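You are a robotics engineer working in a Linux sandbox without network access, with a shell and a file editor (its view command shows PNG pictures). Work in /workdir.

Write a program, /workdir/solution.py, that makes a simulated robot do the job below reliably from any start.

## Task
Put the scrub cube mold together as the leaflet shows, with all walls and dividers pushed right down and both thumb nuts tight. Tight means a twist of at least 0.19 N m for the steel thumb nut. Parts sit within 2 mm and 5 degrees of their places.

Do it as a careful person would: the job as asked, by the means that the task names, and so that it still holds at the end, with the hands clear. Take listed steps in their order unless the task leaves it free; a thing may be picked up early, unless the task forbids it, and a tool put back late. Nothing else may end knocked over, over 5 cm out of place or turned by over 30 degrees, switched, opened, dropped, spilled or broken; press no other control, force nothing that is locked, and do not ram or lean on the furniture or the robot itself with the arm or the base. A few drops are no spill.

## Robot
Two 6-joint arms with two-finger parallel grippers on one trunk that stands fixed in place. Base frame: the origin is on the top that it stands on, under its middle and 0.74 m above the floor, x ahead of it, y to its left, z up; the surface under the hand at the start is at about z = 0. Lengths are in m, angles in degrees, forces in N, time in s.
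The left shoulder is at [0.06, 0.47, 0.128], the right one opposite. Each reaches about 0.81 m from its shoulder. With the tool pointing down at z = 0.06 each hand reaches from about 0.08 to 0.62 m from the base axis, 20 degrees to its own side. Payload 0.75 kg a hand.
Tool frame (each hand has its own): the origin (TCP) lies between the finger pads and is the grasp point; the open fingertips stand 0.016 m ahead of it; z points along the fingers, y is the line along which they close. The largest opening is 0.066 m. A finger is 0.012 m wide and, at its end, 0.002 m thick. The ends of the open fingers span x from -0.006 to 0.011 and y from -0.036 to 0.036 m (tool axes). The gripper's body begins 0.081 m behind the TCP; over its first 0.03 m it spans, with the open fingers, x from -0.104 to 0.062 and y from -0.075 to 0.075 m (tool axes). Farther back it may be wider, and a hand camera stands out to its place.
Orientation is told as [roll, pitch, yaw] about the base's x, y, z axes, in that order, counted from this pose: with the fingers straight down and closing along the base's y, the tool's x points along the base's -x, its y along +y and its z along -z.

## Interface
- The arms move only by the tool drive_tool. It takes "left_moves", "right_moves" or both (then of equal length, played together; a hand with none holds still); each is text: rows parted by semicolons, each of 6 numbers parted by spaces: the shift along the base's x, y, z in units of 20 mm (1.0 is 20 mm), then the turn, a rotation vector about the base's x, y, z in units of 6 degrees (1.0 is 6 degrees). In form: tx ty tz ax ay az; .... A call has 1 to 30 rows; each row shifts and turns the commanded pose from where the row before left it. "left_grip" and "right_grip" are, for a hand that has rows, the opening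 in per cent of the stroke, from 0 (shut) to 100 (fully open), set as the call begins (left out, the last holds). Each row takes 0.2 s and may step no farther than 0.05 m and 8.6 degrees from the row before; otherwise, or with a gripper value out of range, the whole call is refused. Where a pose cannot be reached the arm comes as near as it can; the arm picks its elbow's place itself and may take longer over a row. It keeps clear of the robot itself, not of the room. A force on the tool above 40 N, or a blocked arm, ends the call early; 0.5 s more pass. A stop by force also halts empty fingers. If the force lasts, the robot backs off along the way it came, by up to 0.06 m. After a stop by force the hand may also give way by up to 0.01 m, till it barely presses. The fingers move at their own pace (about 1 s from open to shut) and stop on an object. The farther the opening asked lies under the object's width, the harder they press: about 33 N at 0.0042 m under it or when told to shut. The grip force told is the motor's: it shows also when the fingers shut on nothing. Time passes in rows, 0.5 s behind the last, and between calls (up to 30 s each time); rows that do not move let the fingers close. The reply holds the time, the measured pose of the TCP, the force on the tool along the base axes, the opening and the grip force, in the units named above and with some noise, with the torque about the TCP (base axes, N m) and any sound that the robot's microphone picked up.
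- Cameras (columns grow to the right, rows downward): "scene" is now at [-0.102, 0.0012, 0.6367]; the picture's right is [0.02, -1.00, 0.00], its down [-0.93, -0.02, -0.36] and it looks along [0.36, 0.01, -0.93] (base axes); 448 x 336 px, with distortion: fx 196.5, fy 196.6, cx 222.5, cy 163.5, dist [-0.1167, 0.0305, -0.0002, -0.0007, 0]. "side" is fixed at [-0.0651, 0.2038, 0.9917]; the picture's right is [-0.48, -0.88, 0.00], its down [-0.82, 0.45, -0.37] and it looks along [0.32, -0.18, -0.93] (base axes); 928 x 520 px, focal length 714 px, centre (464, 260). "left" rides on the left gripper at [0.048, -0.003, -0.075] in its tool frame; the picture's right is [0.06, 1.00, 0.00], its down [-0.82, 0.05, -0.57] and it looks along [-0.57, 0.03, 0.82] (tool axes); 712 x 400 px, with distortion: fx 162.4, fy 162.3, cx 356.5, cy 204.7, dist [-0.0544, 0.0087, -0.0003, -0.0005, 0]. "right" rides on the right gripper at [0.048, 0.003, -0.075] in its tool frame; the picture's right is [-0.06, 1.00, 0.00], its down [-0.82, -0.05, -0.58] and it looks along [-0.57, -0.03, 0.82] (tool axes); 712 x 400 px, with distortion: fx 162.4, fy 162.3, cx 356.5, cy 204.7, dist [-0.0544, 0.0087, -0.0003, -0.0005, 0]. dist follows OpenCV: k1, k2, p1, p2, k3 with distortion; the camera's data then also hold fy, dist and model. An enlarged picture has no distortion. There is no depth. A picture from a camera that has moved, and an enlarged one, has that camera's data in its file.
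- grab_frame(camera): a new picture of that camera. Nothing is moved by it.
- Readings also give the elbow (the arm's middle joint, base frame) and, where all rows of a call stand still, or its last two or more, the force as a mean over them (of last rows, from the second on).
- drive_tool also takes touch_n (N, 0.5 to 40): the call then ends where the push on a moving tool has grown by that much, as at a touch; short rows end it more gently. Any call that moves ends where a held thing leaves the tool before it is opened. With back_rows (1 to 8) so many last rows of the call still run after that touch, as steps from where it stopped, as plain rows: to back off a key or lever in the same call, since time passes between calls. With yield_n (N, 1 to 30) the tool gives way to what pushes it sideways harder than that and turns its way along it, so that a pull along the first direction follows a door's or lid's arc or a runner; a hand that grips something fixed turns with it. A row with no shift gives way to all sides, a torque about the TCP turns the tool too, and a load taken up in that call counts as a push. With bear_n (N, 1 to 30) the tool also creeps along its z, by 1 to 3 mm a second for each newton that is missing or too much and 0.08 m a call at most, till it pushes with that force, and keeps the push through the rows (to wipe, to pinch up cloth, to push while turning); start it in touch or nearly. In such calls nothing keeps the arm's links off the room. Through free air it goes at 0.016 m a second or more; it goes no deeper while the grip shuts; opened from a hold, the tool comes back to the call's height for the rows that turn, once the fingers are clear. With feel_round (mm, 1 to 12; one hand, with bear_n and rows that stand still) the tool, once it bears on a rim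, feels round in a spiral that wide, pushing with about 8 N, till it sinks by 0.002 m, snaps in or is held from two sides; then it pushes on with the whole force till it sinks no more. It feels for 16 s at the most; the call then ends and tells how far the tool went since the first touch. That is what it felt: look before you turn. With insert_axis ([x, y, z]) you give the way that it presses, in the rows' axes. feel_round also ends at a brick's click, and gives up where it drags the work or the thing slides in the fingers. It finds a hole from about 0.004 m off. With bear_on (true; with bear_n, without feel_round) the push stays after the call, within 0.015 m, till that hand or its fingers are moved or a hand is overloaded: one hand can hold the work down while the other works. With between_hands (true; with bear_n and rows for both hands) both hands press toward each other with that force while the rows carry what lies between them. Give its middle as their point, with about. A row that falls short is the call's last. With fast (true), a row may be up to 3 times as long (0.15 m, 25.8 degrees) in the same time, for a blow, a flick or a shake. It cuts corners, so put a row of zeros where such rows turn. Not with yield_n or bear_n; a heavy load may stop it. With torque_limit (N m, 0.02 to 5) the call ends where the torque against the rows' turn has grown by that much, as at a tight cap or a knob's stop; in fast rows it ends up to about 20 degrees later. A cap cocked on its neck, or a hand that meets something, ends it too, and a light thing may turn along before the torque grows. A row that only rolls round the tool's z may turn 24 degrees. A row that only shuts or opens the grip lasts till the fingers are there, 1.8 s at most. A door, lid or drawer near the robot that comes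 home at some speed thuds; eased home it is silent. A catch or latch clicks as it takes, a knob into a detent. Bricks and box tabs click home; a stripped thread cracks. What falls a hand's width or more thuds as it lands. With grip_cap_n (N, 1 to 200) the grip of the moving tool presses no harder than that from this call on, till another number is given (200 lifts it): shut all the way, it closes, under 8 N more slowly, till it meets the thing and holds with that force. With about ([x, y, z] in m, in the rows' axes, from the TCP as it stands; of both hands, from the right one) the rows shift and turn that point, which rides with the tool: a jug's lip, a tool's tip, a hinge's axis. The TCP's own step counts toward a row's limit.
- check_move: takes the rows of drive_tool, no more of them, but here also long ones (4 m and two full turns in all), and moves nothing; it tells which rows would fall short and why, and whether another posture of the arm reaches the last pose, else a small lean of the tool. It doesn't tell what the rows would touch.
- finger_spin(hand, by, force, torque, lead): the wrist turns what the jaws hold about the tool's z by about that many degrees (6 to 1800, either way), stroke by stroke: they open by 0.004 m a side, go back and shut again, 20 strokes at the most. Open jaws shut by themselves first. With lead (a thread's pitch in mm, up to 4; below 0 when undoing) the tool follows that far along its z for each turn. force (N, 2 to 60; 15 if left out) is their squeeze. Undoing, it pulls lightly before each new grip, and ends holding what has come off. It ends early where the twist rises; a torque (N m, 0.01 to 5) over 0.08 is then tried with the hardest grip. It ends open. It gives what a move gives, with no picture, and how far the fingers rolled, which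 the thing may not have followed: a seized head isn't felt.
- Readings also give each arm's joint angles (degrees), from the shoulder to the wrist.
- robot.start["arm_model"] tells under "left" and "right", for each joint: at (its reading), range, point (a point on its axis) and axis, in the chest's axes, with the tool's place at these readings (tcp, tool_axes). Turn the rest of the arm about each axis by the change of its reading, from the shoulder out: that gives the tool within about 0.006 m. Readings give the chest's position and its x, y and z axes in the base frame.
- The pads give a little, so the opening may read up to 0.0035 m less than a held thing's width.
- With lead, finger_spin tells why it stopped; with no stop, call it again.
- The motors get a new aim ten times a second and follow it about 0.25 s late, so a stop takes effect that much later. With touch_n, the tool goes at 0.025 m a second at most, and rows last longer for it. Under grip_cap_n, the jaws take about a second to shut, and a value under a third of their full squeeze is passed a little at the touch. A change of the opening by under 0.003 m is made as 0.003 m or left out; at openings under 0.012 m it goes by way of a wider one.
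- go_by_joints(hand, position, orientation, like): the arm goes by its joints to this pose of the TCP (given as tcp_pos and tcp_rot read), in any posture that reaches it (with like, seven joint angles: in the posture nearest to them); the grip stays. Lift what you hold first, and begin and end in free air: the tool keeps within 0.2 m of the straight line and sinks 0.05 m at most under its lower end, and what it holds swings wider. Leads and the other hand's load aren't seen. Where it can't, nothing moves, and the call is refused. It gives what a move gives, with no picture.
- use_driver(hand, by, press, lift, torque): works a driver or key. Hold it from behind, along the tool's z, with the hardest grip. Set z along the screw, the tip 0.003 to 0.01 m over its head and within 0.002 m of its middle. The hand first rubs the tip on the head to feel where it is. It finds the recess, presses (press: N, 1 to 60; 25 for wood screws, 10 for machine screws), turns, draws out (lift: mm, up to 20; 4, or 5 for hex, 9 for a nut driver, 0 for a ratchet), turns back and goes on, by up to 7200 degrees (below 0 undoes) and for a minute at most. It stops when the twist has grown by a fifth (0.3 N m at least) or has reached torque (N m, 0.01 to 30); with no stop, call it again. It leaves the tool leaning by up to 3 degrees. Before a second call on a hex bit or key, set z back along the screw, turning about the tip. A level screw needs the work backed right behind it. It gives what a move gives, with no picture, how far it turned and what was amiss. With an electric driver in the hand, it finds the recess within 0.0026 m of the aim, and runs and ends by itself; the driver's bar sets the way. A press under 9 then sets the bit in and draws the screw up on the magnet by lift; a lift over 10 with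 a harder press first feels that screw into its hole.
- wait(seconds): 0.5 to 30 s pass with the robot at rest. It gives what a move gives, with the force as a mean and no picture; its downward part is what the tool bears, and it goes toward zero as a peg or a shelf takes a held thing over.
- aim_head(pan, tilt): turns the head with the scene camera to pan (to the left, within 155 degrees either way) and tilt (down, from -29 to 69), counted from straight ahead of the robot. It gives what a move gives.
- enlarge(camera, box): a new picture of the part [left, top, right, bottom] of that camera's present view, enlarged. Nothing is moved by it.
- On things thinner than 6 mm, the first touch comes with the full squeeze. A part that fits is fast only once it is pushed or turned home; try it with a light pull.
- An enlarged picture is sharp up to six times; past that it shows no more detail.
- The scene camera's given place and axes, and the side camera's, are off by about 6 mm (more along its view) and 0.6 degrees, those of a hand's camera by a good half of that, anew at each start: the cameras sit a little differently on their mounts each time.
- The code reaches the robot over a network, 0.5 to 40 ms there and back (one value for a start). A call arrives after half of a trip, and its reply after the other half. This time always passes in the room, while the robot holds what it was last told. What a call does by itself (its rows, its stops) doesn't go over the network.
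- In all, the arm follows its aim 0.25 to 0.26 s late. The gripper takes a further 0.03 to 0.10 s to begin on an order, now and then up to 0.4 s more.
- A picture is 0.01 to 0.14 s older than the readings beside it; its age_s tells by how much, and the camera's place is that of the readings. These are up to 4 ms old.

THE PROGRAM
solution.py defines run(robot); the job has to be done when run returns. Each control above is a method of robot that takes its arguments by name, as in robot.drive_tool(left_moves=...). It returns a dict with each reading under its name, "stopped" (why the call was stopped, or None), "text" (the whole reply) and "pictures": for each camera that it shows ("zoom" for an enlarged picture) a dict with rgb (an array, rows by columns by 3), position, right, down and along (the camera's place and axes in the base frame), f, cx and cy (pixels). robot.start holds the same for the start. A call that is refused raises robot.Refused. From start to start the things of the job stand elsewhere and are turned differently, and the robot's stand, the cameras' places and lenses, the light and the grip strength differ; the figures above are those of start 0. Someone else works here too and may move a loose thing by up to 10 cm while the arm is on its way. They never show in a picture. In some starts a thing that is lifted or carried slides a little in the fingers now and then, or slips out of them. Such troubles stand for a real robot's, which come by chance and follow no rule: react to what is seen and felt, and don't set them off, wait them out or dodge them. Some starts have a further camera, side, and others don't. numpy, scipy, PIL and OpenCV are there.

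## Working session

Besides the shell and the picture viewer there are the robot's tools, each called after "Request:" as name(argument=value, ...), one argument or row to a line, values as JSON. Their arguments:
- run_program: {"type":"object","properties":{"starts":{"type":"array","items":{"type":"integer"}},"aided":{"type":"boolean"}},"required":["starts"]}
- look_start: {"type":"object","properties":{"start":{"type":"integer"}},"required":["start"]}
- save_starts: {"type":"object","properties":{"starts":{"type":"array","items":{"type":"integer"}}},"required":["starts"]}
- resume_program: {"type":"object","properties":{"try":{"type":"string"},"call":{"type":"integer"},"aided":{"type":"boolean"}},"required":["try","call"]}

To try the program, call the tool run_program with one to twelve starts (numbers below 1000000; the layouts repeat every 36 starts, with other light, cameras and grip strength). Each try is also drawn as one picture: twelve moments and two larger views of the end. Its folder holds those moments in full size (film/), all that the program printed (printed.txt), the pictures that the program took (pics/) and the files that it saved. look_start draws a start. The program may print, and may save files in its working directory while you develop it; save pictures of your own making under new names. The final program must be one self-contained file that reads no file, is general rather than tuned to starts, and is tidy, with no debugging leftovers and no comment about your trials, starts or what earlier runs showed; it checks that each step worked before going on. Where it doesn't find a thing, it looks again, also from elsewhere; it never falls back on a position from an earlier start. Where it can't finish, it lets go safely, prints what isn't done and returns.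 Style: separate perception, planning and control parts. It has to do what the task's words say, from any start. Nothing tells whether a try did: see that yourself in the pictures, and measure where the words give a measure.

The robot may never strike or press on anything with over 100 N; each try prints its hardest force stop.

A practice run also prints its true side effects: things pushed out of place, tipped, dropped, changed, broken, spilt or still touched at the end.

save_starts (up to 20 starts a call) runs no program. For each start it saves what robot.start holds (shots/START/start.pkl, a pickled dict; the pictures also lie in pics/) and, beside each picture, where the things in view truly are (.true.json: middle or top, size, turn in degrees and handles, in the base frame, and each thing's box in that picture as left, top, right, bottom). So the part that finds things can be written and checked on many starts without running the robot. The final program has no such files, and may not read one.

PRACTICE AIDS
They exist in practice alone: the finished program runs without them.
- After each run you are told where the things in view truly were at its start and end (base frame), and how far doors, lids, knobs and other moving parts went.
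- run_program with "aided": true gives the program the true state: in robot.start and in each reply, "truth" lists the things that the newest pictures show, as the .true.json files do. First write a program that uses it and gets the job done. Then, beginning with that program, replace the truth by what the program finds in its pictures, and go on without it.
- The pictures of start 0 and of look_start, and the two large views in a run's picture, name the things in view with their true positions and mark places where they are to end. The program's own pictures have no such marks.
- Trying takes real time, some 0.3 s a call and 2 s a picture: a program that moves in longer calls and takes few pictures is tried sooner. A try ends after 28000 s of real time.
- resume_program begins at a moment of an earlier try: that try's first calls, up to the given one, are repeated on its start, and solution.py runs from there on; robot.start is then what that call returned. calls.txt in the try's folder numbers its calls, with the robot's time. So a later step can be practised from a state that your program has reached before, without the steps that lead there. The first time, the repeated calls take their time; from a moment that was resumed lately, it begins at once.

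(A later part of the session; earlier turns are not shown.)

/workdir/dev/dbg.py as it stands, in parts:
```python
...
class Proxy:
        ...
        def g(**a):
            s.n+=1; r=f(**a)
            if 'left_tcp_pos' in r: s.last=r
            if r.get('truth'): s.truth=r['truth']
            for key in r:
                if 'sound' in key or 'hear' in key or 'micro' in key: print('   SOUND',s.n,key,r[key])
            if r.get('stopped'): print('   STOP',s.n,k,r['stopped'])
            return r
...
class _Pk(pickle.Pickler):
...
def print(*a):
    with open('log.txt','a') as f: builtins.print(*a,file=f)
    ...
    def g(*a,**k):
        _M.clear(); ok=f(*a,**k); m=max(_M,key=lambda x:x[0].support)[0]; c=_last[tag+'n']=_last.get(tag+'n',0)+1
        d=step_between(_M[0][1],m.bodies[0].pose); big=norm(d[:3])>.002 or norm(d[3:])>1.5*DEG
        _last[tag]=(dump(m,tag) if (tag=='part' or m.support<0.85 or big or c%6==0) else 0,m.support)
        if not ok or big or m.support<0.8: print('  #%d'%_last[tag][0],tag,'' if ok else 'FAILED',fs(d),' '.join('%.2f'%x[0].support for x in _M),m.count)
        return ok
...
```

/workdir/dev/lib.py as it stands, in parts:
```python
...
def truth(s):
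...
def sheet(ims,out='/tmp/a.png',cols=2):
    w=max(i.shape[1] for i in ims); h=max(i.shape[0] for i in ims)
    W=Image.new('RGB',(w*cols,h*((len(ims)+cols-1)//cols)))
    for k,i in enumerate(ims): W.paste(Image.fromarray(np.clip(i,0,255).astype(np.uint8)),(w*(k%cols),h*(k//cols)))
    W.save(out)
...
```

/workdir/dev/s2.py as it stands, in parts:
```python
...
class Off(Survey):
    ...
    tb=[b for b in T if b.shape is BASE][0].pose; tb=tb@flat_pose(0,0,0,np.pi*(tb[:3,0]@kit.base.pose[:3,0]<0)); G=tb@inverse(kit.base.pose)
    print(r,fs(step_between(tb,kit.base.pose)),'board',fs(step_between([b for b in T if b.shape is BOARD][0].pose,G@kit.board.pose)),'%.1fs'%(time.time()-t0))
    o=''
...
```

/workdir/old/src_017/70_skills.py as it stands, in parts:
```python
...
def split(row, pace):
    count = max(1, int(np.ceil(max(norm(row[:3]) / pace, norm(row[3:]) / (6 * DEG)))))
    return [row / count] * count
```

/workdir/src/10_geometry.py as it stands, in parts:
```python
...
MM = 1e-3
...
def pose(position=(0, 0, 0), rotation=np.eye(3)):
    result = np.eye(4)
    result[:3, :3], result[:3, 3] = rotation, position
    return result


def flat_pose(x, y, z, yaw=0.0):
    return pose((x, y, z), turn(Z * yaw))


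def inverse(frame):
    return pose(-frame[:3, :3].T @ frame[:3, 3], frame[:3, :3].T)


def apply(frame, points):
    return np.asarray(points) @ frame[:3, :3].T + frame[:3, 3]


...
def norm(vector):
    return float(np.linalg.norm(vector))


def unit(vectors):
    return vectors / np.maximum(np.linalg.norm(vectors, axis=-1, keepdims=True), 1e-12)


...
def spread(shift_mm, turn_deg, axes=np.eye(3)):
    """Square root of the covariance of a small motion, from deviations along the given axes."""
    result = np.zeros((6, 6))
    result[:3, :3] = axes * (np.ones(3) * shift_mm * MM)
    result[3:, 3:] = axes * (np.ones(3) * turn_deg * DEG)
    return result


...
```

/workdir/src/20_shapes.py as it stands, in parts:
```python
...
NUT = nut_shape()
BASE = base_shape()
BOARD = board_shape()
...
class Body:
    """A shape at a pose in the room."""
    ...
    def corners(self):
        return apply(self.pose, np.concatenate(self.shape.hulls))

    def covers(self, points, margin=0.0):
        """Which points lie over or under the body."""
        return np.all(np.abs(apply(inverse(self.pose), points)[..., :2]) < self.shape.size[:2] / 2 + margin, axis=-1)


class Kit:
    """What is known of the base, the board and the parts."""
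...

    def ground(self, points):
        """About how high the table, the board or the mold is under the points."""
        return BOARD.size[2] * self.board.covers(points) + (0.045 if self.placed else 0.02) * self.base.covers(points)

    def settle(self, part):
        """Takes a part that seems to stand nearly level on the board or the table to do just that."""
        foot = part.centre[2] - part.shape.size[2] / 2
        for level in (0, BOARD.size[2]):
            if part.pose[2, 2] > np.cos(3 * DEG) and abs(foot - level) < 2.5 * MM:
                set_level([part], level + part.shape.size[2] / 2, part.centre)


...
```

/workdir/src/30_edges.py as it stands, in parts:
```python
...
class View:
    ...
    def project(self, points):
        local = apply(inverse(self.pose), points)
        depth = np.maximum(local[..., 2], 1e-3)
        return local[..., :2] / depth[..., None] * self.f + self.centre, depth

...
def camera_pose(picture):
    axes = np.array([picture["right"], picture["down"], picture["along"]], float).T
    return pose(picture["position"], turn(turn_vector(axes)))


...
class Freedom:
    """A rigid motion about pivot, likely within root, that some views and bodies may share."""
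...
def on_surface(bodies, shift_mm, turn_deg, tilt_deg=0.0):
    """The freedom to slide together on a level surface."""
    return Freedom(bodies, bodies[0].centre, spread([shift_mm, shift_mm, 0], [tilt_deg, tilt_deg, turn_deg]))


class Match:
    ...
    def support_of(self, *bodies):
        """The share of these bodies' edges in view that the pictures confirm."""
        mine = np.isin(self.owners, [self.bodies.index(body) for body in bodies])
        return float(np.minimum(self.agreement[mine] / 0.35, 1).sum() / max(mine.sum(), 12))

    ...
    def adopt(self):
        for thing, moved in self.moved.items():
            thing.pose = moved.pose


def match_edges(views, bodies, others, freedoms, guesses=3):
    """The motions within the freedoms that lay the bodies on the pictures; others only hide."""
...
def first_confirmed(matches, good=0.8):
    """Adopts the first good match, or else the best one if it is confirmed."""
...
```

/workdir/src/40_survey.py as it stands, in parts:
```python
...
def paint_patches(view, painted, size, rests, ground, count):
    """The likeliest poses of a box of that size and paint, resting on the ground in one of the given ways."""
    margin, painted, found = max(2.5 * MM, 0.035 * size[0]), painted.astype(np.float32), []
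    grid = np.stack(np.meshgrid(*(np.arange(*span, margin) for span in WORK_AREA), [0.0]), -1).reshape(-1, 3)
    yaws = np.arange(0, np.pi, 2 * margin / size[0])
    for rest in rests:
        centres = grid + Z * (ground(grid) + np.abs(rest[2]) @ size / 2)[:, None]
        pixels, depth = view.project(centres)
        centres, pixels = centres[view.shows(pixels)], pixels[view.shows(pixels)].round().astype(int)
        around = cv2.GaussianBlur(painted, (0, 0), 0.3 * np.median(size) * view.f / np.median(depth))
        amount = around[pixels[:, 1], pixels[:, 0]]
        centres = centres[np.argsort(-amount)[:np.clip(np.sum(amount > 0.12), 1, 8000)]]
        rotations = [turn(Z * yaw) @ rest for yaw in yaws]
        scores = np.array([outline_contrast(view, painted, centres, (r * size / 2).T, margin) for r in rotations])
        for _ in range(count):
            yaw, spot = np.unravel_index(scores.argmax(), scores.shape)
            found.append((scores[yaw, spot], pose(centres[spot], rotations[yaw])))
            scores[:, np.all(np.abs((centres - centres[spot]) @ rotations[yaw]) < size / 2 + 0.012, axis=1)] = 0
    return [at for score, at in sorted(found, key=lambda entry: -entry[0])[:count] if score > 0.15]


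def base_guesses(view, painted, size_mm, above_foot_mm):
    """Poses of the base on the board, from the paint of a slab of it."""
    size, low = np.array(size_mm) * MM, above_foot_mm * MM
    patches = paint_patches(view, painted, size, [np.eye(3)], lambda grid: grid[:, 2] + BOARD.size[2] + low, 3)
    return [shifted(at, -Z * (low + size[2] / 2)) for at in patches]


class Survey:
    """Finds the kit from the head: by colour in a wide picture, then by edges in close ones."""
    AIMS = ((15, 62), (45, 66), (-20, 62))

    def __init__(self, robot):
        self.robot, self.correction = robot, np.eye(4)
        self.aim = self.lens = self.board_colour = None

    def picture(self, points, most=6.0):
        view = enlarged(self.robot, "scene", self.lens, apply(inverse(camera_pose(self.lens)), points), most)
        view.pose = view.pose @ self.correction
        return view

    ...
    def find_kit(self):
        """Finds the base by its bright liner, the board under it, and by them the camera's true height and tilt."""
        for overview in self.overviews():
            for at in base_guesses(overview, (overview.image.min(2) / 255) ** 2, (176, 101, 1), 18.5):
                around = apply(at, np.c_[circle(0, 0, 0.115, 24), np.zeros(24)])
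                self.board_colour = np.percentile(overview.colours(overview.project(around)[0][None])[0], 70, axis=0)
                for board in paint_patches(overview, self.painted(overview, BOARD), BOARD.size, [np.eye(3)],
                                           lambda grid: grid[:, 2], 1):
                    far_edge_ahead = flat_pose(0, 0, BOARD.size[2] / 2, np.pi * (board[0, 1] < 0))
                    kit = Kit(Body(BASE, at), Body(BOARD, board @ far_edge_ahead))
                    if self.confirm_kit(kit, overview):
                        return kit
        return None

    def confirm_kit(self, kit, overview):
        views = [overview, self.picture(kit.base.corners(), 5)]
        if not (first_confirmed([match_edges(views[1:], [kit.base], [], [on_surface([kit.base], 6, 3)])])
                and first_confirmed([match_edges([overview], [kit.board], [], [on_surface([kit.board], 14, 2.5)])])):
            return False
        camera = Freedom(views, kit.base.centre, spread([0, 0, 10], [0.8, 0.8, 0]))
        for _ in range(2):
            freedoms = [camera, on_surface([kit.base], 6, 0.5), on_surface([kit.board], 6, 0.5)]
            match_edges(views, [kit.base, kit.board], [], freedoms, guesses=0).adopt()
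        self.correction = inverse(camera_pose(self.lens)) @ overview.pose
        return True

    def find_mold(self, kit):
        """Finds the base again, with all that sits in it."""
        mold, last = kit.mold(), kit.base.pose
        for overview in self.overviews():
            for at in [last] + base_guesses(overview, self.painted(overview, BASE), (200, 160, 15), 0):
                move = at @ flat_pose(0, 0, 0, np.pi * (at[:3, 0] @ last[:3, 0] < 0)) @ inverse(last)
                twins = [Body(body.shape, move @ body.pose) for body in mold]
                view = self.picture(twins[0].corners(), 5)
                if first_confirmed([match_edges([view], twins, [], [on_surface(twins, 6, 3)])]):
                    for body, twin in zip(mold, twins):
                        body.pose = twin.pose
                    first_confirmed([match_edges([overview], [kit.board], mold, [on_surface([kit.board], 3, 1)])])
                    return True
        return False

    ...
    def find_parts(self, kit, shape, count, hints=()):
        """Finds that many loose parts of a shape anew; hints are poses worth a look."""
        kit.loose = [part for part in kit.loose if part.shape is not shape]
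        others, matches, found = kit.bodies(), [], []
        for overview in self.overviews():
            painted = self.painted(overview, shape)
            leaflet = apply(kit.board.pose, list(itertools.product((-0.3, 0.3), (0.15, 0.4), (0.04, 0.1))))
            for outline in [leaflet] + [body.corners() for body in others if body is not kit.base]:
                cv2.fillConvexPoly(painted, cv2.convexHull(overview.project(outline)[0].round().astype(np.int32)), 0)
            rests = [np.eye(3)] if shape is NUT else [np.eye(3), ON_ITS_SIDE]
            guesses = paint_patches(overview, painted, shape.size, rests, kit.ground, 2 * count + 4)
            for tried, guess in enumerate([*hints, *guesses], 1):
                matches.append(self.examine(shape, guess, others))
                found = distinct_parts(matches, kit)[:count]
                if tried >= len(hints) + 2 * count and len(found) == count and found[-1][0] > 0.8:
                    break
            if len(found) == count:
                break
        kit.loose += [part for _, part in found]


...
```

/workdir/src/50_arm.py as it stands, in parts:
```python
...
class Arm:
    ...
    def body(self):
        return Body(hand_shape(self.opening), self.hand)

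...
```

View /tmp/a.png

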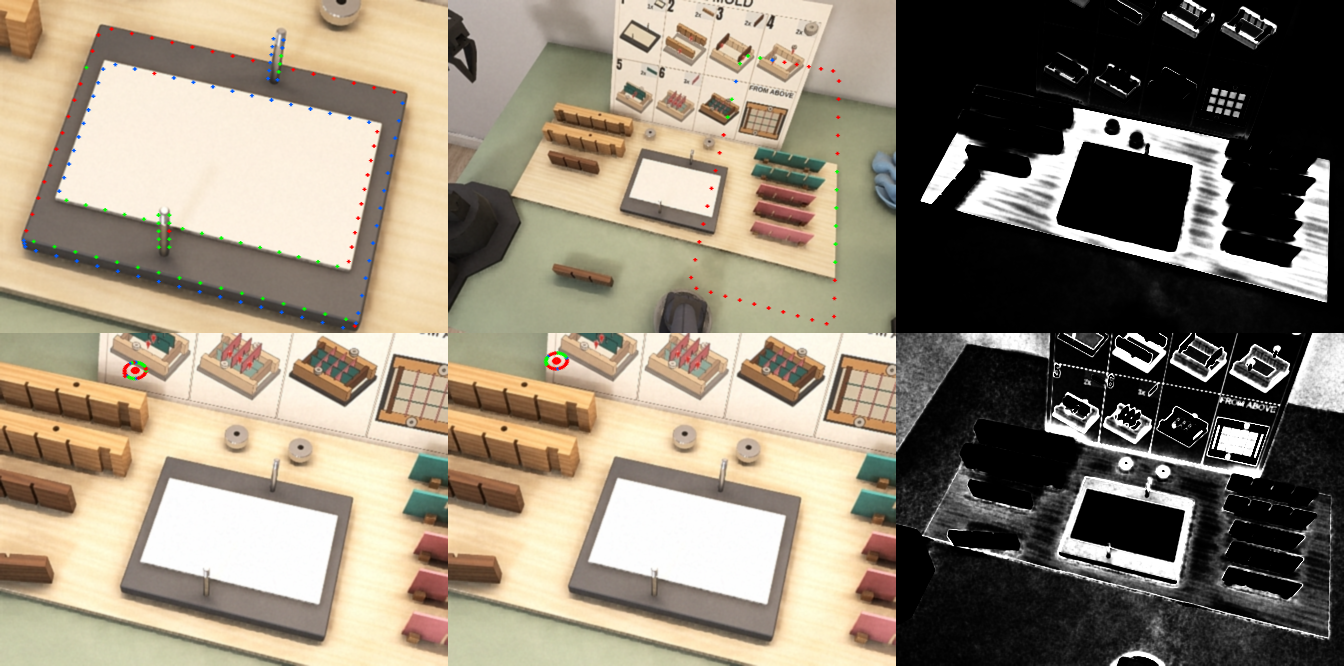

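```bash
cd /workdir && python3 - <<'E'
p='src/40_survey.py'; s=open(p).read()
s=s.replace('''    yaws = np.arange(0, np.pi, 2 * margin / size[0])
    for rest in rests:
        centres = grid + Z * (ground(grid) + np.abs(rest[2]) @ size / 2)[:, None]
''','''    yaws = np.arange(0, np.pi, 2 * margin / size[0]) if size[0] > size[1] else [0]
    for rest in rests:
        centres = ground(grid) + Z * (np.abs(rest[2]) @ size / 2)
''')
s=s.replace("1, 8000)]]","1, 250000 // len(yaws))]]")
s=s.replace("lambda grid: grid[:, 2] + BOARD.size[2] + low, 3)","lambda grid: grid + Z * (BOARD.size[2] + low), 3)")
a=s.index('                for board in paint_patches'); b=s.index('        return None')
s=s[:a]+'''                for board in board_guesses(overview, self.painted(overview, BOARD)):
                    kit = Kit(Body(BASE, at), Body(BOARD, board))
                    if self.confirm_kit(kit, overview):
                        return kit
'''+s[b:]
s=s.replace('''class Survey:''','''def board_guesses(view, painted):
    """Poses of the board, with its y toward its far edge. The gaps where parts cover it are filled in."""
    painted = cv2.morphologyEx(painted, cv2.MORPH_OPEN, np.ones((5, 5)))
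    painted = cv2.morphologyEx(np.pad(painted, 40), cv2.MORPH_CLOSE, np.ones((71, 71)))[40:-40, 40:-40]
    patches = paint_patches(view, painted, BOARD.size, [np.eye(3)], lambda grid: grid, 1)
    return [at @ flat_pose(x, y, BOARD.size[2] / 2, np.pi * (at[0, 1] < 0))
            for at in patches for x, y in itertools.product((0, 0.035, -0.035), repeat=2)]


class Survey:''')
s=s.replace('''            leaflet = apply(kit.board.pose, list(itertools.product((-0.3, 0.3), (0.15, 0.4), (0.04, 0.1))))
            for outline in [leaflet] + [body.corners() for body in others if body is not kit.base]:
                cv2.fillConvexPoly(painted, cv2.convexHull(overview.project(outline)[0].round().astype(np.int32)), 0)
''','''            for known in kit.bodies(but=[kit.base]):
                cv2.fillConvexPoly(painted, cv2.convexHull(overview.project(known.corners())[0].astype(np.int32)), 0)
''')
a=s.index('    def confirm_kit'); b=s.index('    def find_mold')
s=s[:a]+'''    def confirm_kit(self, kit, overview):
        views, bodies = [overview, self.picture(kit.base.corners(), 5)], [kit.base, kit.board]
        if not first_confirmed([match_edges(views[1:], [kit.base], [], [on_surface([kit.base], 6, 3)])]):
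            return False
        match_edges([overview], [kit.board], [], [on_surface([kit.board], 14, 2.5)]).adopt()
        camera = Freedom(views, kit.base.centre, spread(0, [0.8, 0.8, 0]))
        camera.root[:3, 2] = 0.012 * unit(overview.pose[:3, 3] - kit.base.centre)
        match = match_edges(views, bodies, [], [camera, on_surface([kit.base], 1, 0.4), on_surface([kit.board], 3, 0.5)])
        if match.support_of(kit.board) < 0.6:
            return False
        match.adopt()
        self.correction = inverse(camera_pose(self.lens)) @ overview.pose
        return True

'''+s[b:]
open(p,'w').write(s)
p='src/20_shapes.py'; s=open(p).read()
a=s.index('    def ground('); b=s.index('    def settle')
s=s[:a]+'''    def ground(self, points):
        """Points of the table, lifted onto the board and the mold, without those where the leaflet stands."""
        on_board = apply(inverse(self.board.pose), points)
        points = points[(on_board[:, 1] < BOARD.size[1] / 2) | (np.abs(on_board[:, 0]) > 0.2)]
        lift = BOARD.size[2] * self.board.covers(points) + (0.045 if self.placed else 0.02) * self.base.covers(points)
        return points + lift[:, None] * Z

'''+s[b:]
open(p,'w').write(s)
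E
cd dev && sed -i "s/'%.1fs'%(time.time()-t0))/'%.1fs'%(time.time()-t0),'bs %.2f'%match_edges([S.picture(kit.base.corners(),1)],[kit.board],[],[on_surface([kit.board],.1,.1)]).support)/" s2.py && python3 s2.py ../runs/022* ../runs/019_start{4,8}
```

```text
022_start1 [-4.63  1.23  0.00 |  0.00  0.00 -0.54] board [-0.32 -1.27  0.00 |  0.00  0.00 -0.01] 1.5s bs 0.82
  4x 2s (0.97 0 y0 t0/0) (0.96 0 y0 t0/0)  4x 2s (0.99 1 y0 t0/0) (0.97 1 y0 t0/0)  8x 1s (0.70 149 y0 t180/0)  4x 1s (0.93 1 y0 t0/2) (0.84 1 y0 t0/2)  6x 2s (0.97 0 y0 t2/3) (0.96 0 y0 t0/3) (0.93 2 y0 t3/3)
022_start10 [-0.55  1.48  0.00 |  0.00  0.00  0.55] board [-0.54  0.49  0.00 |  0.00  0.00  0.02] 0.9s bs 0.78
  4x 1s (0.95 0 y0 t0/0) (0.92 0 y0 t0/0)  4x 1s (0.99 1 y0 t0/0) (0.98 0 y0 t0/0)  7x 1s (1.00 13 y0 t180/0) (0.96 0 y0 t0/0)  4x 1s (0.87 1 y0 t0/2) (0.81 1 y0 t0/2)  6x 1s (0.95 0 y0 t0/3) (0.92 3 y0 t4/3) (0.92 0 y0 t0/3)
022_start12 [ 3.92 -4.45  0.00 |  0.00  0.00  0.07] board [-0.55  0.80  0.00 |  0.00  0.00 -0.01] 0.7s bs 0.81
  4x 1s (0.97 0 y0 t0/0) (0.95 0 y0 t0/0)  4x 1s (0.99 0 y0 t0/0) (0.97 0 y0 t0/0)  5x 1s (0.96 0 y0 t0/0) (0.96 1 y0 t0/0)  4x 1s (0.96 5 y2 t10/2) (0.92 0 y0 t0/2)  6x 1s (0.94 2 y0 t3/3) (0.93 1 y0 t0/3) (0.91 1 y0 t0/3)
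022_start13 [-1.98 -0.01  0.00 |  0.00  0.00 -0.08] board [-0.62  0.96  0.00 |  0.00  0.00 -0.13] 0.7s bs 0.84
  4x 2s (0.96 1 y0 t0/0) (0.94 1 y0 t0/0)  4x 1s (1.00 1 y0 t0/0) (0.98 0 y0 t0/0)  8x 1s (0.96 0 y0 t0/0)  4x 1s (0.96 5 y1 t9/2) (0.92 1 y0 t0/2)  6x 1s (0.97 2 y0 t3/3) (0.94 0 y0 t0/3) (0.88 0 y0 t0/3)
022_start2 [-0.54  1.65  0.00 |  0.00  0.00 -0.27] board [-0.59  0.14  0.00 |  0.00  0.00  0.02] 1.2s bs 0.82
  4x 1s (0.99 1 y0 t0/0) (0.93 0 y0 t0/0)  4x 1s (1.00 0 y0 t0/0) (0.98 0 y0 t0/0)  8x 1s (0.85 11 y0 t180/0)  4x 1s (0.92 1 y1 t0/2) (0.90 0 y0 t0/2)  6x 1s (0.93 0 y1 t0/3) (0.90 0 y0 t0/3) (0.90 1 y0 t0/3)
022_start26 [-5.03 -7.49  0.00 |  0.00  0.00  0.17] board [-0.59 -0.52  0.00 |  0.00  0.00  0.04] 0.7s bs 0.83
  4x 2s (0.97 0 y0 t0/0) (0.91 0 y0 t0/0)  4x 1s (0.98 0 y0 t0/0) (0.94 1 y0 t0/0)  8x 1s (0.95 0 y0 t0/0)  4x 1s (0.85 0 y0 t0/2) (0.85 0 y0 t0/2)  6x 2s (0.95 2 y1 t4/3) (0.94 1 y0 t0/3) (0.93 1 y0 t0/3)
022_start3 [ 3.67 -0.35  0.00 |  0.00  0.00  0.23] board [-0.46  0.71  0.00 |  0.00  0.00 -0.00] 0.7s bs 0.85
  4x 2s (0.97 0 y0 t0/0) (0.96 1 y0 t0/0)  4x 1s (0.98 0 y0 t0/0) (0.98 0 y0 t0/0)  8x 1s (0.74 173 y0 t180/0)  4x 1s (0.96 5 y1 t10/2) (0.93 6 y2 t9/2)  6x 1s (0.95 4 y0 t3/3) (0.92 1 y1 t0/3) (0.91 0 y0 t0/3)
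022_start9 [ 2.27  3.02  0.00 |  0.00  0.00  0.42] board [-0.58  0.94  0.00 |  0.00  0.00 -0.01] 0.7s bs 0.86
  4x 2s (0.97 1 y0 t0/0) (0.92 0 y0 t0/0)  4x 1s (0.98 1 y0 t0/0) (0.98 0 y0 t0/0)  8x 1s (0.72 11 y0 t180/0)  4x 1s (0.88 1 y1 t0/2) (0.88 1 y0 t0/2)  10x 2s (0.93 4 y1 t7/3) (0.90 0 y0 t0/3) (0.73 1 y0 t180/3)
019_start4 [-0.01 -3.64  0.00 |  0.00  0.00 -0.08] board [-0.63 -0.60  0.00 |  0.00  0.00  0.08] 0.7s bs 0.84
  4x 1s (0.98 0 y0 t0/0) (0.95 0 y0 t0/0)  4x 1s (0.99 0 y0 t0/0) (0.98 0 y0 t0/0)  8x 1s  4x 1s (0.97 5 y2 t10/2) (0.91 2 y0 t3/2)  6x 1s (0.91 1 y0 t0/3) (0.89 1 y0 t2/3) (0.87 1 y0 t3/3)
019_start8 [-2.85 -5.92  0.00 |  0.00  0.00  0.17] board [-0.44 -39.38  0.00 |  0.00  0.00  0.04] 0.7s bs 0.63
  4x 1s (0.98 0 y0 t0/0) (0.93 0 y0 t0/0)  4x 1s (0.99 0 y0 t0/0) (0.97 0 y0 t0/0)  8x 1s (0.97 12 y0 t180/0)  4x 1s (0.94 5 y2 t10/2) (0.89 1 y0 t2/2)  6x 1s (0.89 1 y0 t0/3) (0.87 1 y0 t2/3) (0.83 1 y0 t3/3)
```

```bash
cd /workdir/dev && cat > s3.py <<'E'
from s2 import *
ims=[]
for r in sorted(glob.glob('../runs/022*'))+['019_start4','019_start8']:
    r=r.split('/')[-1]; S=Off(r); k=S.find_kit(); v=S.picture(k.base.corners(),1); T=truth(int(r.split('start')[1])); tb=[b for b in T if b.shape is BASE][0]
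    N=[b.centre-tb.centre+k.base.centre for b in T if b.shape is NUT]; p=S.painted(v,NUT); o=r
    for size in ((26,26,16),(21,21,12),(20,20,8)):
        G=paint_patches(v,p,np.array(size)*MM,[np.eye(3)],k.ground,30)
        o+='  '+str([next((i for i,g in enumerate(G) if norm((g[:3,3]-n)[:2])<0.01),None) for n in N])
    print(o); c=v.project(np.mean(N,0))[0].astype(int); sl=np.s_[c[1]-22:c[1]+22,c[0]-45:c[0]+45]
    ims.append(cv2.resize(np.vstack([v.image[sl],np.repeat(255*p[sl][...,None],3,2)]),None,fx=3,fy=3))
sheet(ims,cols=5)
E
python3 s3.py
```

```text
022_start1  [10, None]  [1, 0]  [None, 0]
022_start10  [4, None]  [0, 1]  [None, 3]
022_start12  [4, 3]  [1, 0]  [0, 1]
022_start13  [6, 9]  [0, 1]  [2, 0]
022_start2  [14, None]  [0, None]  [0, None]
022_start26  [8, 3]  [0, 1]  [1, 0]
022_start3  [23, 11]  [0, 2]  [1, 4]
022_start9  [None, None]  [1, 0]  [0, 1]
019_start4  [21, 14]  [0, 1]  [0, 2]
019_start8  [None, None]  [0, 1]  [0, 1]
```

View /tmp/a.png

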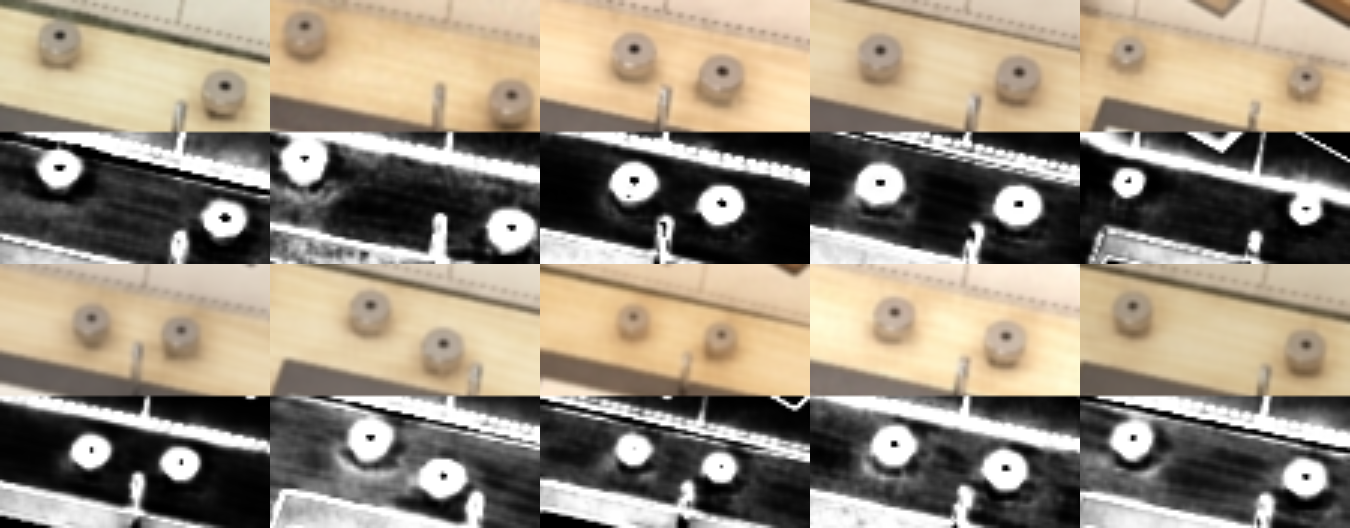

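```bash
cd /workdir; ls -la src dev; wc -l src/*; cat src/10_geometry.py src/20_shapes.py
```

```text
dev:
total 208
drwxr-xr-x  2 agent agent 4096 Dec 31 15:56 .
drwxr-xr-x 10 agent agent 4096 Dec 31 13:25 ..
-rw-r--r--  1 agent agent 3866 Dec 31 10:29 ba.py
-rw-r--r--  1 agent agent 2546 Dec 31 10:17 base0.py
-rw-r--r--  1 agent agent 2767 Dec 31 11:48 c7.py
-rw-r--r--  1 agent agent 5417 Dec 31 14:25 dbg.py
-rw-r--r--  1 agent agent 1143 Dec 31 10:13 e1.py
-rw-r--r--  1 agent agent 1522 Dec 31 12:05 e10.py
-rw-r--r--  1 agent agent 2539 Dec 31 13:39 e11.py
-rw-r--r--  1 agent agent 1260 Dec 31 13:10 e12.py
-rw-r--r--  1 agent agent 1188 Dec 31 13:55 e13.py
-rw-r--r--  1 agent agent  494 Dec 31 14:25 e14.py
-rw-r--r--  1 agent agent 3238 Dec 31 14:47 e15.py
-rw-r--r--  1 agent agent 1557 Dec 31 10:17 e2.py
-rw-r--r--  1 agent agent 1924 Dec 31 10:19 e3.py
-rw-r--r--  1 agent agent 1063 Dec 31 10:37 e4.py
-rw-r--r--  1 agent agent 3980 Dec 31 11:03 e5.py
-rw-r--r--  1 agent agent  381 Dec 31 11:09 e6.py
-rw-r--r--  1 agent agent 3487 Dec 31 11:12 e7.py
-rw-r--r--  1 agent agent 2224 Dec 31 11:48 e8.py
-rw-r--r--  1 agent agent 1476 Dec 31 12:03 e9.py
-rw-r--r--  1 agent agent  414 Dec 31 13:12 f1.py
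-rw-r--r--  1 agent agent 1544 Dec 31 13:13 f2.py
-rw-r--r--  1 agent agent 1628 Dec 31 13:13 f3.py
-rw-r--r--  1 agent agent 1736 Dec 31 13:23 f4.py
-rw-r--r--  1 agent agent 2682 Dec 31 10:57 fing.py
-rw-r--r--  1 agent agent 1919 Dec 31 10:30 kin.py
-rw-r--r--  1 agent agent  700 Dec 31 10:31 kin0.py
-rwxr-xr-x  1 agent agent  179 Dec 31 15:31 lg.sh
-rw-r--r--  1 agent agent 2898 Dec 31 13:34 lib.py
-rw-r--r--  1 agent agent  509 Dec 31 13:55 m1.py
-rwxr-xr-x  1 agent agent  229 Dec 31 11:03 mk.sh
-rw-r--r--  1 agent agent  325 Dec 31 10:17 mont.py
-rw-r--r--  1 agent agent 1248 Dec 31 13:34 p1.py
-rw-r--r--  1 agent agent  731 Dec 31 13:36 p2.py
-rw-r--r--  1 agent agent  733 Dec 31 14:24 p3.py
-rw-r--r--  1 agent agent 1236 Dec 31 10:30 plot.py
-rw-r--r--  1 agent agent 1843 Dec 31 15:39 s1.py
-rw-r--r--  1 agent agent 1851 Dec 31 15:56 s2.py
-rw-r--r--  1 agent agent  793 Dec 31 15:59 s3.py
-rw-r--r--  1 agent agent  864 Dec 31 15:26 sum.py
-rw-r--r--  1 agent agent 1168 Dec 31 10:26 t1.py
-rw-r--r--  1 agent agent  977 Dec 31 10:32 t2.py
-rw-r--r--  1 agent agent  865 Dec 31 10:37 t3.py
-rw-r--r--  1 agent agent  483 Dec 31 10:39 t4.py
-rw-r--r--  1 agent agent  751 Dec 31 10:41 t5.py
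-rw-r--r--  1 agent agent  443 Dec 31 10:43 t6.py
-rw-r--r--  1 agent agent  329 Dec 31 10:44 t7.py
-rw-r--r--  1 agent agent  667 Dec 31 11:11 t8.py
-rw-r--r--  1 agent agent  637 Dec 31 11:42 t9.py
-rw-r--r--  1 agent agent  541 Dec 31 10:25 v1.py

src:
total 96
drwxr-xr-x  2 agent agent  4096 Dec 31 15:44 .
drwxr-xr-x 10 agent agent  4096 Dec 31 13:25 ..
-rw-r--r--  1 agent agent  2318 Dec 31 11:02 10_geometry.py
-rw-r--r--  1 agent agent  9583 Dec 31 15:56 20_shapes.py
-rw-r--r--  1 agent agent  1965 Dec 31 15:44 25_paint.py
-rw-r--r--  1 agent agent 14495 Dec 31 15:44 30_edges.py
-rw-r--r--  1 agent agent 10003 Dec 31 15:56 40_survey.py
-rw-r--r--  1 agent agent  4767 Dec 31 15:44 42_sight.py
-rw-r--r--  1 agent agent  6248 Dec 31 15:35 45_plan.py
-rw-r--r--  1 agent agent 11659 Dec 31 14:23 50_arm.py
-rw-r--r--  1 agent agent  9669 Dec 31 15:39 70_skills.py
   93 src/10_geometry.py
  226 src/20_shapes.py
   43 src/25_paint.py
  278 src/30_edges.py
  172 src/40_survey.py
  104 src/42_sight.py
  118 src/45_plan.py
  241 src/50_arm.py
  226 src/70_skills.py
 1501 total
import copy
import itertools

import cv2
import numpy as np
from scipy.spatial import ConvexHull
from scipy.spatial.transform import Rotation

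MM = 1e-3
DEG = np.pi / 180
X, Y, Z = np.eye(3)


# ======================================================================
# Geometry: poses are 4 x 4 matrices, small motions are [shift, turn]
# ======================================================================

def turn(vector):
    return Rotation.from_rotvec(vector).as_matrix()


def turn_vector(rotation):
    return Rotation.from_matrix(rotation).as_rotvec()


def pose(position=(0, 0, 0), rotation=np.eye(3)):
    result = np.eye(4)
    result[:3, :3], result[:3, 3] = rotation, position
    return result


def flat_pose(x, y, z, yaw=0.0):
    return pose((x, y, z), turn(Z * yaw))


def inverse(frame):
    return pose(-frame[:3, :3].T @ frame[:3, 3], frame[:3, :3].T)


def apply(frame, points):
    return np.asarray(points) @ frame[:3, :3].T + frame[:3, 3]


def shifted(frame, shift):
    return pose(frame[:3, 3] + shift, frame[:3, :3])


def motion(step, pivot):
    """The rigid motion that turns by step[3:] about pivot and shifts by step[:3]."""
    rotation = turn(step[3:])
    return pose(pivot - rotation @ pivot + step[:3], rotation)


def stepped(frame, step):
    return pose(frame[:3, 3] + step[:3], turn(step[3:]) @ frame[:3, :3])


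def step_between(start, goal):
    return np.r_[goal[:3, 3] - start[:3, 3], turn_vector(goal[:3, :3] @ start[:3, :3].T)]


def norm(vector):
    return float(np.linalg.norm(vector))


def unit(vectors):
    return vectors / np.maximum(np.linalg.norm(vectors, axis=-1, keepdims=True), 1e-12)


def heading(vector):
    return float(np.arctan2(vector[1], vector[0]))


def wrap(angle):
    return (angle + np.pi) % (2 * np.pi) - np.pi


def spread(shift_mm, turn_deg, axes=np.eye(3)):
    """Square root of the covariance of a small motion, from deviations along the given axes."""
    result = np.zeros((6, 6))
    result[:3, :3] = axes * (np.ones(3) * shift_mm * MM)
    result[3:, 3:] = axes * (np.ones(3) * turn_deg * DEG)
    return result


DOWNWARD = np.diag([-1.0, 1.0, -1.0])


def downward(position, yaw):
    """A hand with its fingers straight down; its camera is on the side opposite to yaw."""
    return pose(position, turn(Z * yaw) @ DOWNWARD)


# ======================================================================
# The kit: shapes in their own frames (x along, y across, z up)
# ======================================================================

class Shape:
    """Edges to match in pictures and convex solids that hide things. Built in mm, kept in m."""

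    def __init__(self, name, size):
        self.name = name
        self.size = np.array(size, float) * MM
        self.edges = np.zeros((0, 4, 3))      # two ends, then the normals of the two faces
        self.paints = []
        self.rods = []                        # upright cylinders: centre, radius, low, high, paint
        self.solids = []                      # half spaces [normal, offset]
        self.hulls = []

    def add_edge(self, a, b, normal_a, normal_b, paint):
        edge = [np.multiply(a, MM), np.multiply(b, MM), normal_a, normal_b]
        self.edges = np.concatenate([self.edges, [edge]])
        self.paints.append(paint)

    def add_solid(self, corners):
        corners = np.array(corners, float) * MM
        self.solids.append(np.unique(ConvexHull(corners).equations.round(7), axis=0))
        self.hulls.append(corners)

    def add_box(self, xs, ys, zs):
        self.add_solid(list(itertools.product(xs, ys, zs)))

    def add_prism(self, outline, low, high, paint, axes=np.eye(3), ribs=True, rims=(0, 1)):
        """Edges of an anticlockwise outline drawn out along the third of the axes."""
        points = np.array(outline, float)
        along = unit(np.roll(points, -1, 0) - points)
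        normals = np.c_[along[:, 1], -along[:, 0]] @ axes[:2]
        points = points @ axes[:2]
        for i, a in enumerate(points):
            b = points[(i + 1) % len(points)]
            for rim in rims:
                lift = axes[2] * (low, high)[rim]
                self.add_edge(a + lift, b + lift, normals[i], axes[2] * (2 * rim - 1), paint)
            if ribs:
                self.add_edge(a + axes[2] * low, a + axes[2] * high, normals[i - 1], normals[i], paint)

    def add_rod(self, x, y, radius, low, high, paint):
        self.rods.append((np.array([x, y, 0]) * MM, radius * MM, low * MM, high * MM, paint))
        self.add_solid([(*p, z) for p in circle(x, y, radius - 0.2, 10) for z in (low, high)])

    def add_hole(self, x, y, radius, z):
        self.add_prism(circle(x, y, radius, 12), z, z, "hole", ribs=False, rims=(1,))
        self.edges[-12:, 2] = -Z


def circle(x, y, radius, count):
    """A polygon whose sides touch the circle at their middles."""
    angles = np.arange(count) * 2 * np.pi / count
    return [x, y] + radius / np.cos(np.pi / count) * np.c_[np.cos(angles), np.sin(angles)]


def rectangle(length, width):
    return np.array([(-1, -1), (1, -1), (1, 1), (-1, 1)]) * [length / 2, width / 2]


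def wall_shape(name, size, grooves, paint):
    """A wall whose grooves (middle, width, depth) open toward -y."""
    shape = Shape(name, size)
    x, y, z = np.array(size) / 2
    outline, ends = [(-x, -y)], [-x]
    for middle, width, depth in grooves:
        a, b = middle - width / 2, middle + width / 2
        outline += [(a, -y), (a, depth - y), (b, depth - y), (b, -y)]
        ends += [a, b]
    shape.add_prism(outline + [(x, -y), (x, y), (-x, y)], -z, z, paint)
    shape.add_box((-x, x), (grooves[0][2] - y, y), (-z, z))
    for span in np.reshape(ends + [x], (-1, 2)):
        shape.add_box(span, (-y, y), (-z, z))
    return shape


def divider_shape(name, length, slots, slots_up, paint):
    shape = Shape(name, (length, 3, 44))
    x, z, side = length / 2, 22, 1 if slots_up else -1
    notches, ends = [], [-x]
    for middle in slots:
        a, b = middle - 1.9, middle + 1.9
        mouth, throat = side * z, side * (z - 2)
        notches += [(a - 0.8, mouth), (a, throat), (a, 0), (b, 0), (b, throat), (b + 0.8, mouth)]
        ends += [a, b]
    foot = [(-x, 1.5 - z), (1.5 - x, -z)] + ([] if slots_up else notches) + [(x - 1.5, -z), (x, 1.5 - z)]
    top = [(x, z)] + (notches[::-1] if slots_up else []) + [(-x, z)]
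    shape.add_prism(foot + top, -1.5, 1.5, paint, axes=np.array([X, Z, -Y]))
    shape.add_box((-x, x), (-1.5, 1.5), (0, -side * z))
    for span in np.reshape(ends + [x], (-1, 2)):
        shape.add_box(span, (-1.5, 1.5), (-z, z))
    return shape


def long_wall_shape():
    grooves = [(-74.5, 12.8, 5), (-35, 3.8, 5), (0, 3.8, 5), (35, 3.8, 5), (74.5, 12.8, 5)]
    shape = wall_shape("long wall", (187.8, 23.9, 39.9), grooves, "pine")
    shape.add_hole(17.5, 3, 3.5, 19.95)
    return shape


def nut_shape():
    shape = Shape("thumb nut", (26, 26, 16))
    shape.add_rod(0, 0, 12.7, -2, 7.3, "knurl")
    shape.add_rod(0, 0, 7.5, -8, -2, "knurl")
    shape.add_prism(circle(0, 0, 12.35, 32), 8, 8, "steel", ribs=False, rims=(1,))
    shape.add_hole(0, 0, 3, 8)
    return shape


def base_shape():
    """The mold base; its origin is the middle of its foot."""
    shape = Shape("mold base", (200, 160, 68))
    shape.add_prism(rectangle(199.8, 159.8), 2.3, 15.05, "slate")
    shape.add_box((-99.9, 99.9), (-79.9, 79.9), (2.3, 15))
    shape.add_prism(rectangle(176.3, 101.55), 15.5, 19.5, "liner", ribs=False, rims=(1,))
    shape.add_box((-88, 88), (-50.7, 50.7), (14, 19.3))
    for side in (1, -1):
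        shape.add_rod(17.5 * side, 66 * side, 3, 15.5, 66.5, "stud")
    return shape


def board_shape():
    """The parts board; its origin is the middle of its top."""
    shape = Shape("parts board", (680, 270, 9))
    shape.add_prism(rectangle(679.4, 269.4), -9, -0.3, "maple", ribs=False, rims=(1,))
    shape.add_box((-339.7, 339.7), (-134.7, 134.7), (-9, -1.5))
    return shape


def finger_shape(opening):
    """The outline of both fingertips as the hand's camera sees it, in the tool's frame."""
    shape = Shape("fingers", (0, 0, 0))
    for side in (1, -1):
        outline = np.array([(13.1, 8.4, -4.5), (9.5, 0.3, 14), (9, 0, 16.5), (-1.9, 0, 16.5), (-12.1, 2.8, -13.5)])
        outline[:, 1] = side * (outline[:, 1] + opening / MM / 2)
        shape.add_edge(outline[0], outline[1], X - Z, X + 2 * Z, "finger")
        for a, b in zip(outline[2:], outline[3:]):
            shape.add_edge(a, b, -side * Y, Z - X, "finger")
    return shape


def hand_shape(opening):
    """What the gripper hides, in the tool's frame."""
    shape, half = Shape("hand", (0, 0, 0)), opening / MM / 2
    for side in (1, -1):
        tip = itertools.product((-3, 10), side * (half + np.array([-0.7, 2.5])), [17.5])
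        knuckle = itertools.product((-23, 23), side * (half + np.array([3.5, 26])), [-42])
        shape.add_solid([*tip, *knuckle])
        shape.add_box((-34, 30), (side * (half + 3.5), side * (half + 32)), (-81, -38))
    shape.add_box((-104, 40), (-75, 75), (-140, -77))
    return shape


LONG_WALL = long_wall_shape()
SHORT_WALL = wall_shape("short wall", (111, 11.8, 35.9), [(-17.5, 3.9, 3.9), (17.5, 3.9, 3.9)], "walnut")
LONG_DIVIDER = divider_shape("long divider", 144, (-35, 0, 35), True, "teal")
SHORT_DIVIDER = divider_shape("short divider", 111, (-17.5, 17.5), False, "pink")
NUT = nut_shape()
BASE = base_shape()
BOARD = board_shape()
PAD = np.array([3.5, 0, 13.5]) * MM      # where the fingertips pinch, in the tool's frame


def mistakable_turns(shape):
    """No turn, and the half turns that keep a part's outline but not its grooves, slots or hole."""
    axes = {LONG_WALL: (Z, X, Y), SHORT_WALL: (Z,)}.get(shape, (X,))
    return [pose(rotation=turn(np.pi * axis)) for axis in (0 * Z, *axes)]


class Body:
    """A shape at a pose in the room."""

    def __init__(self, shape, at):
        self.shape, self.pose = shape, at

    @property
    def centre(self):
        return self.pose[:3, 3]

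    def corners(self):
        return apply(self.pose, np.concatenate(self.shape.hulls))

    def covers(self, points, margin=0.0):
        """Which points lie over or under the body."""
        return np.all(np.abs(apply(inverse(self.pose), points)[..., :2]) < self.shape.size[:2] / 2 + margin, axis=-1)


class Kit:
    """What is known of the base, the board and the parts."""

    def __init__(self, base, board):
        self.base, self.board, self.loose = base, board, []
        self.placed = {}      # part: its seat on the base

    def mold(self):
        return [self.base, *self.placed]

    def bodies(self, but=()):
        return [body for body in self.mold() + self.loose if body not in but]

    def ground(self, points):
        """Points of the table, lifted onto the board and the mold, without those where the leaflet stands."""
        on_board = apply(inverse(self.board.pose), points)
        points = points[(on_board[:, 1] < BOARD.size[1] / 2) | (np.abs(on_board[:, 0]) > 0.2)]
        lift = BOARD.size[2] * self.board.covers(points) + (0.045 if self.placed else 0.02) * self.base.covers(points)
        return points + lift[:, None] * Z

    def settle(self, part):
        """Takes a part that seems to stand nearly level on the board or the table to do just that."""
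        foot = part.centre[2] - part.shape.size[2] / 2
        for level in (0, BOARD.size[2]):
            if part.pose[2, 2] > np.cos(3 * DEG) and abs(foot - level) < 2.5 * MM:
                set_level([part], level + part.shape.size[2] / 2, part.centre)


def set_level(bodies, height, pivot):
    """Tips and lifts the bodies together till the first stands upright with its centre at the height."""
    tip = motion(np.r_[0, 0, 0, np.cross(bodies[0].pose[:3, 2], Z)], pivot)
    tip[2, 3] += height - apply(tip, bodies[0].centre)[2]
    for body in bodies:
        body.pose = tip @ body.pose
```

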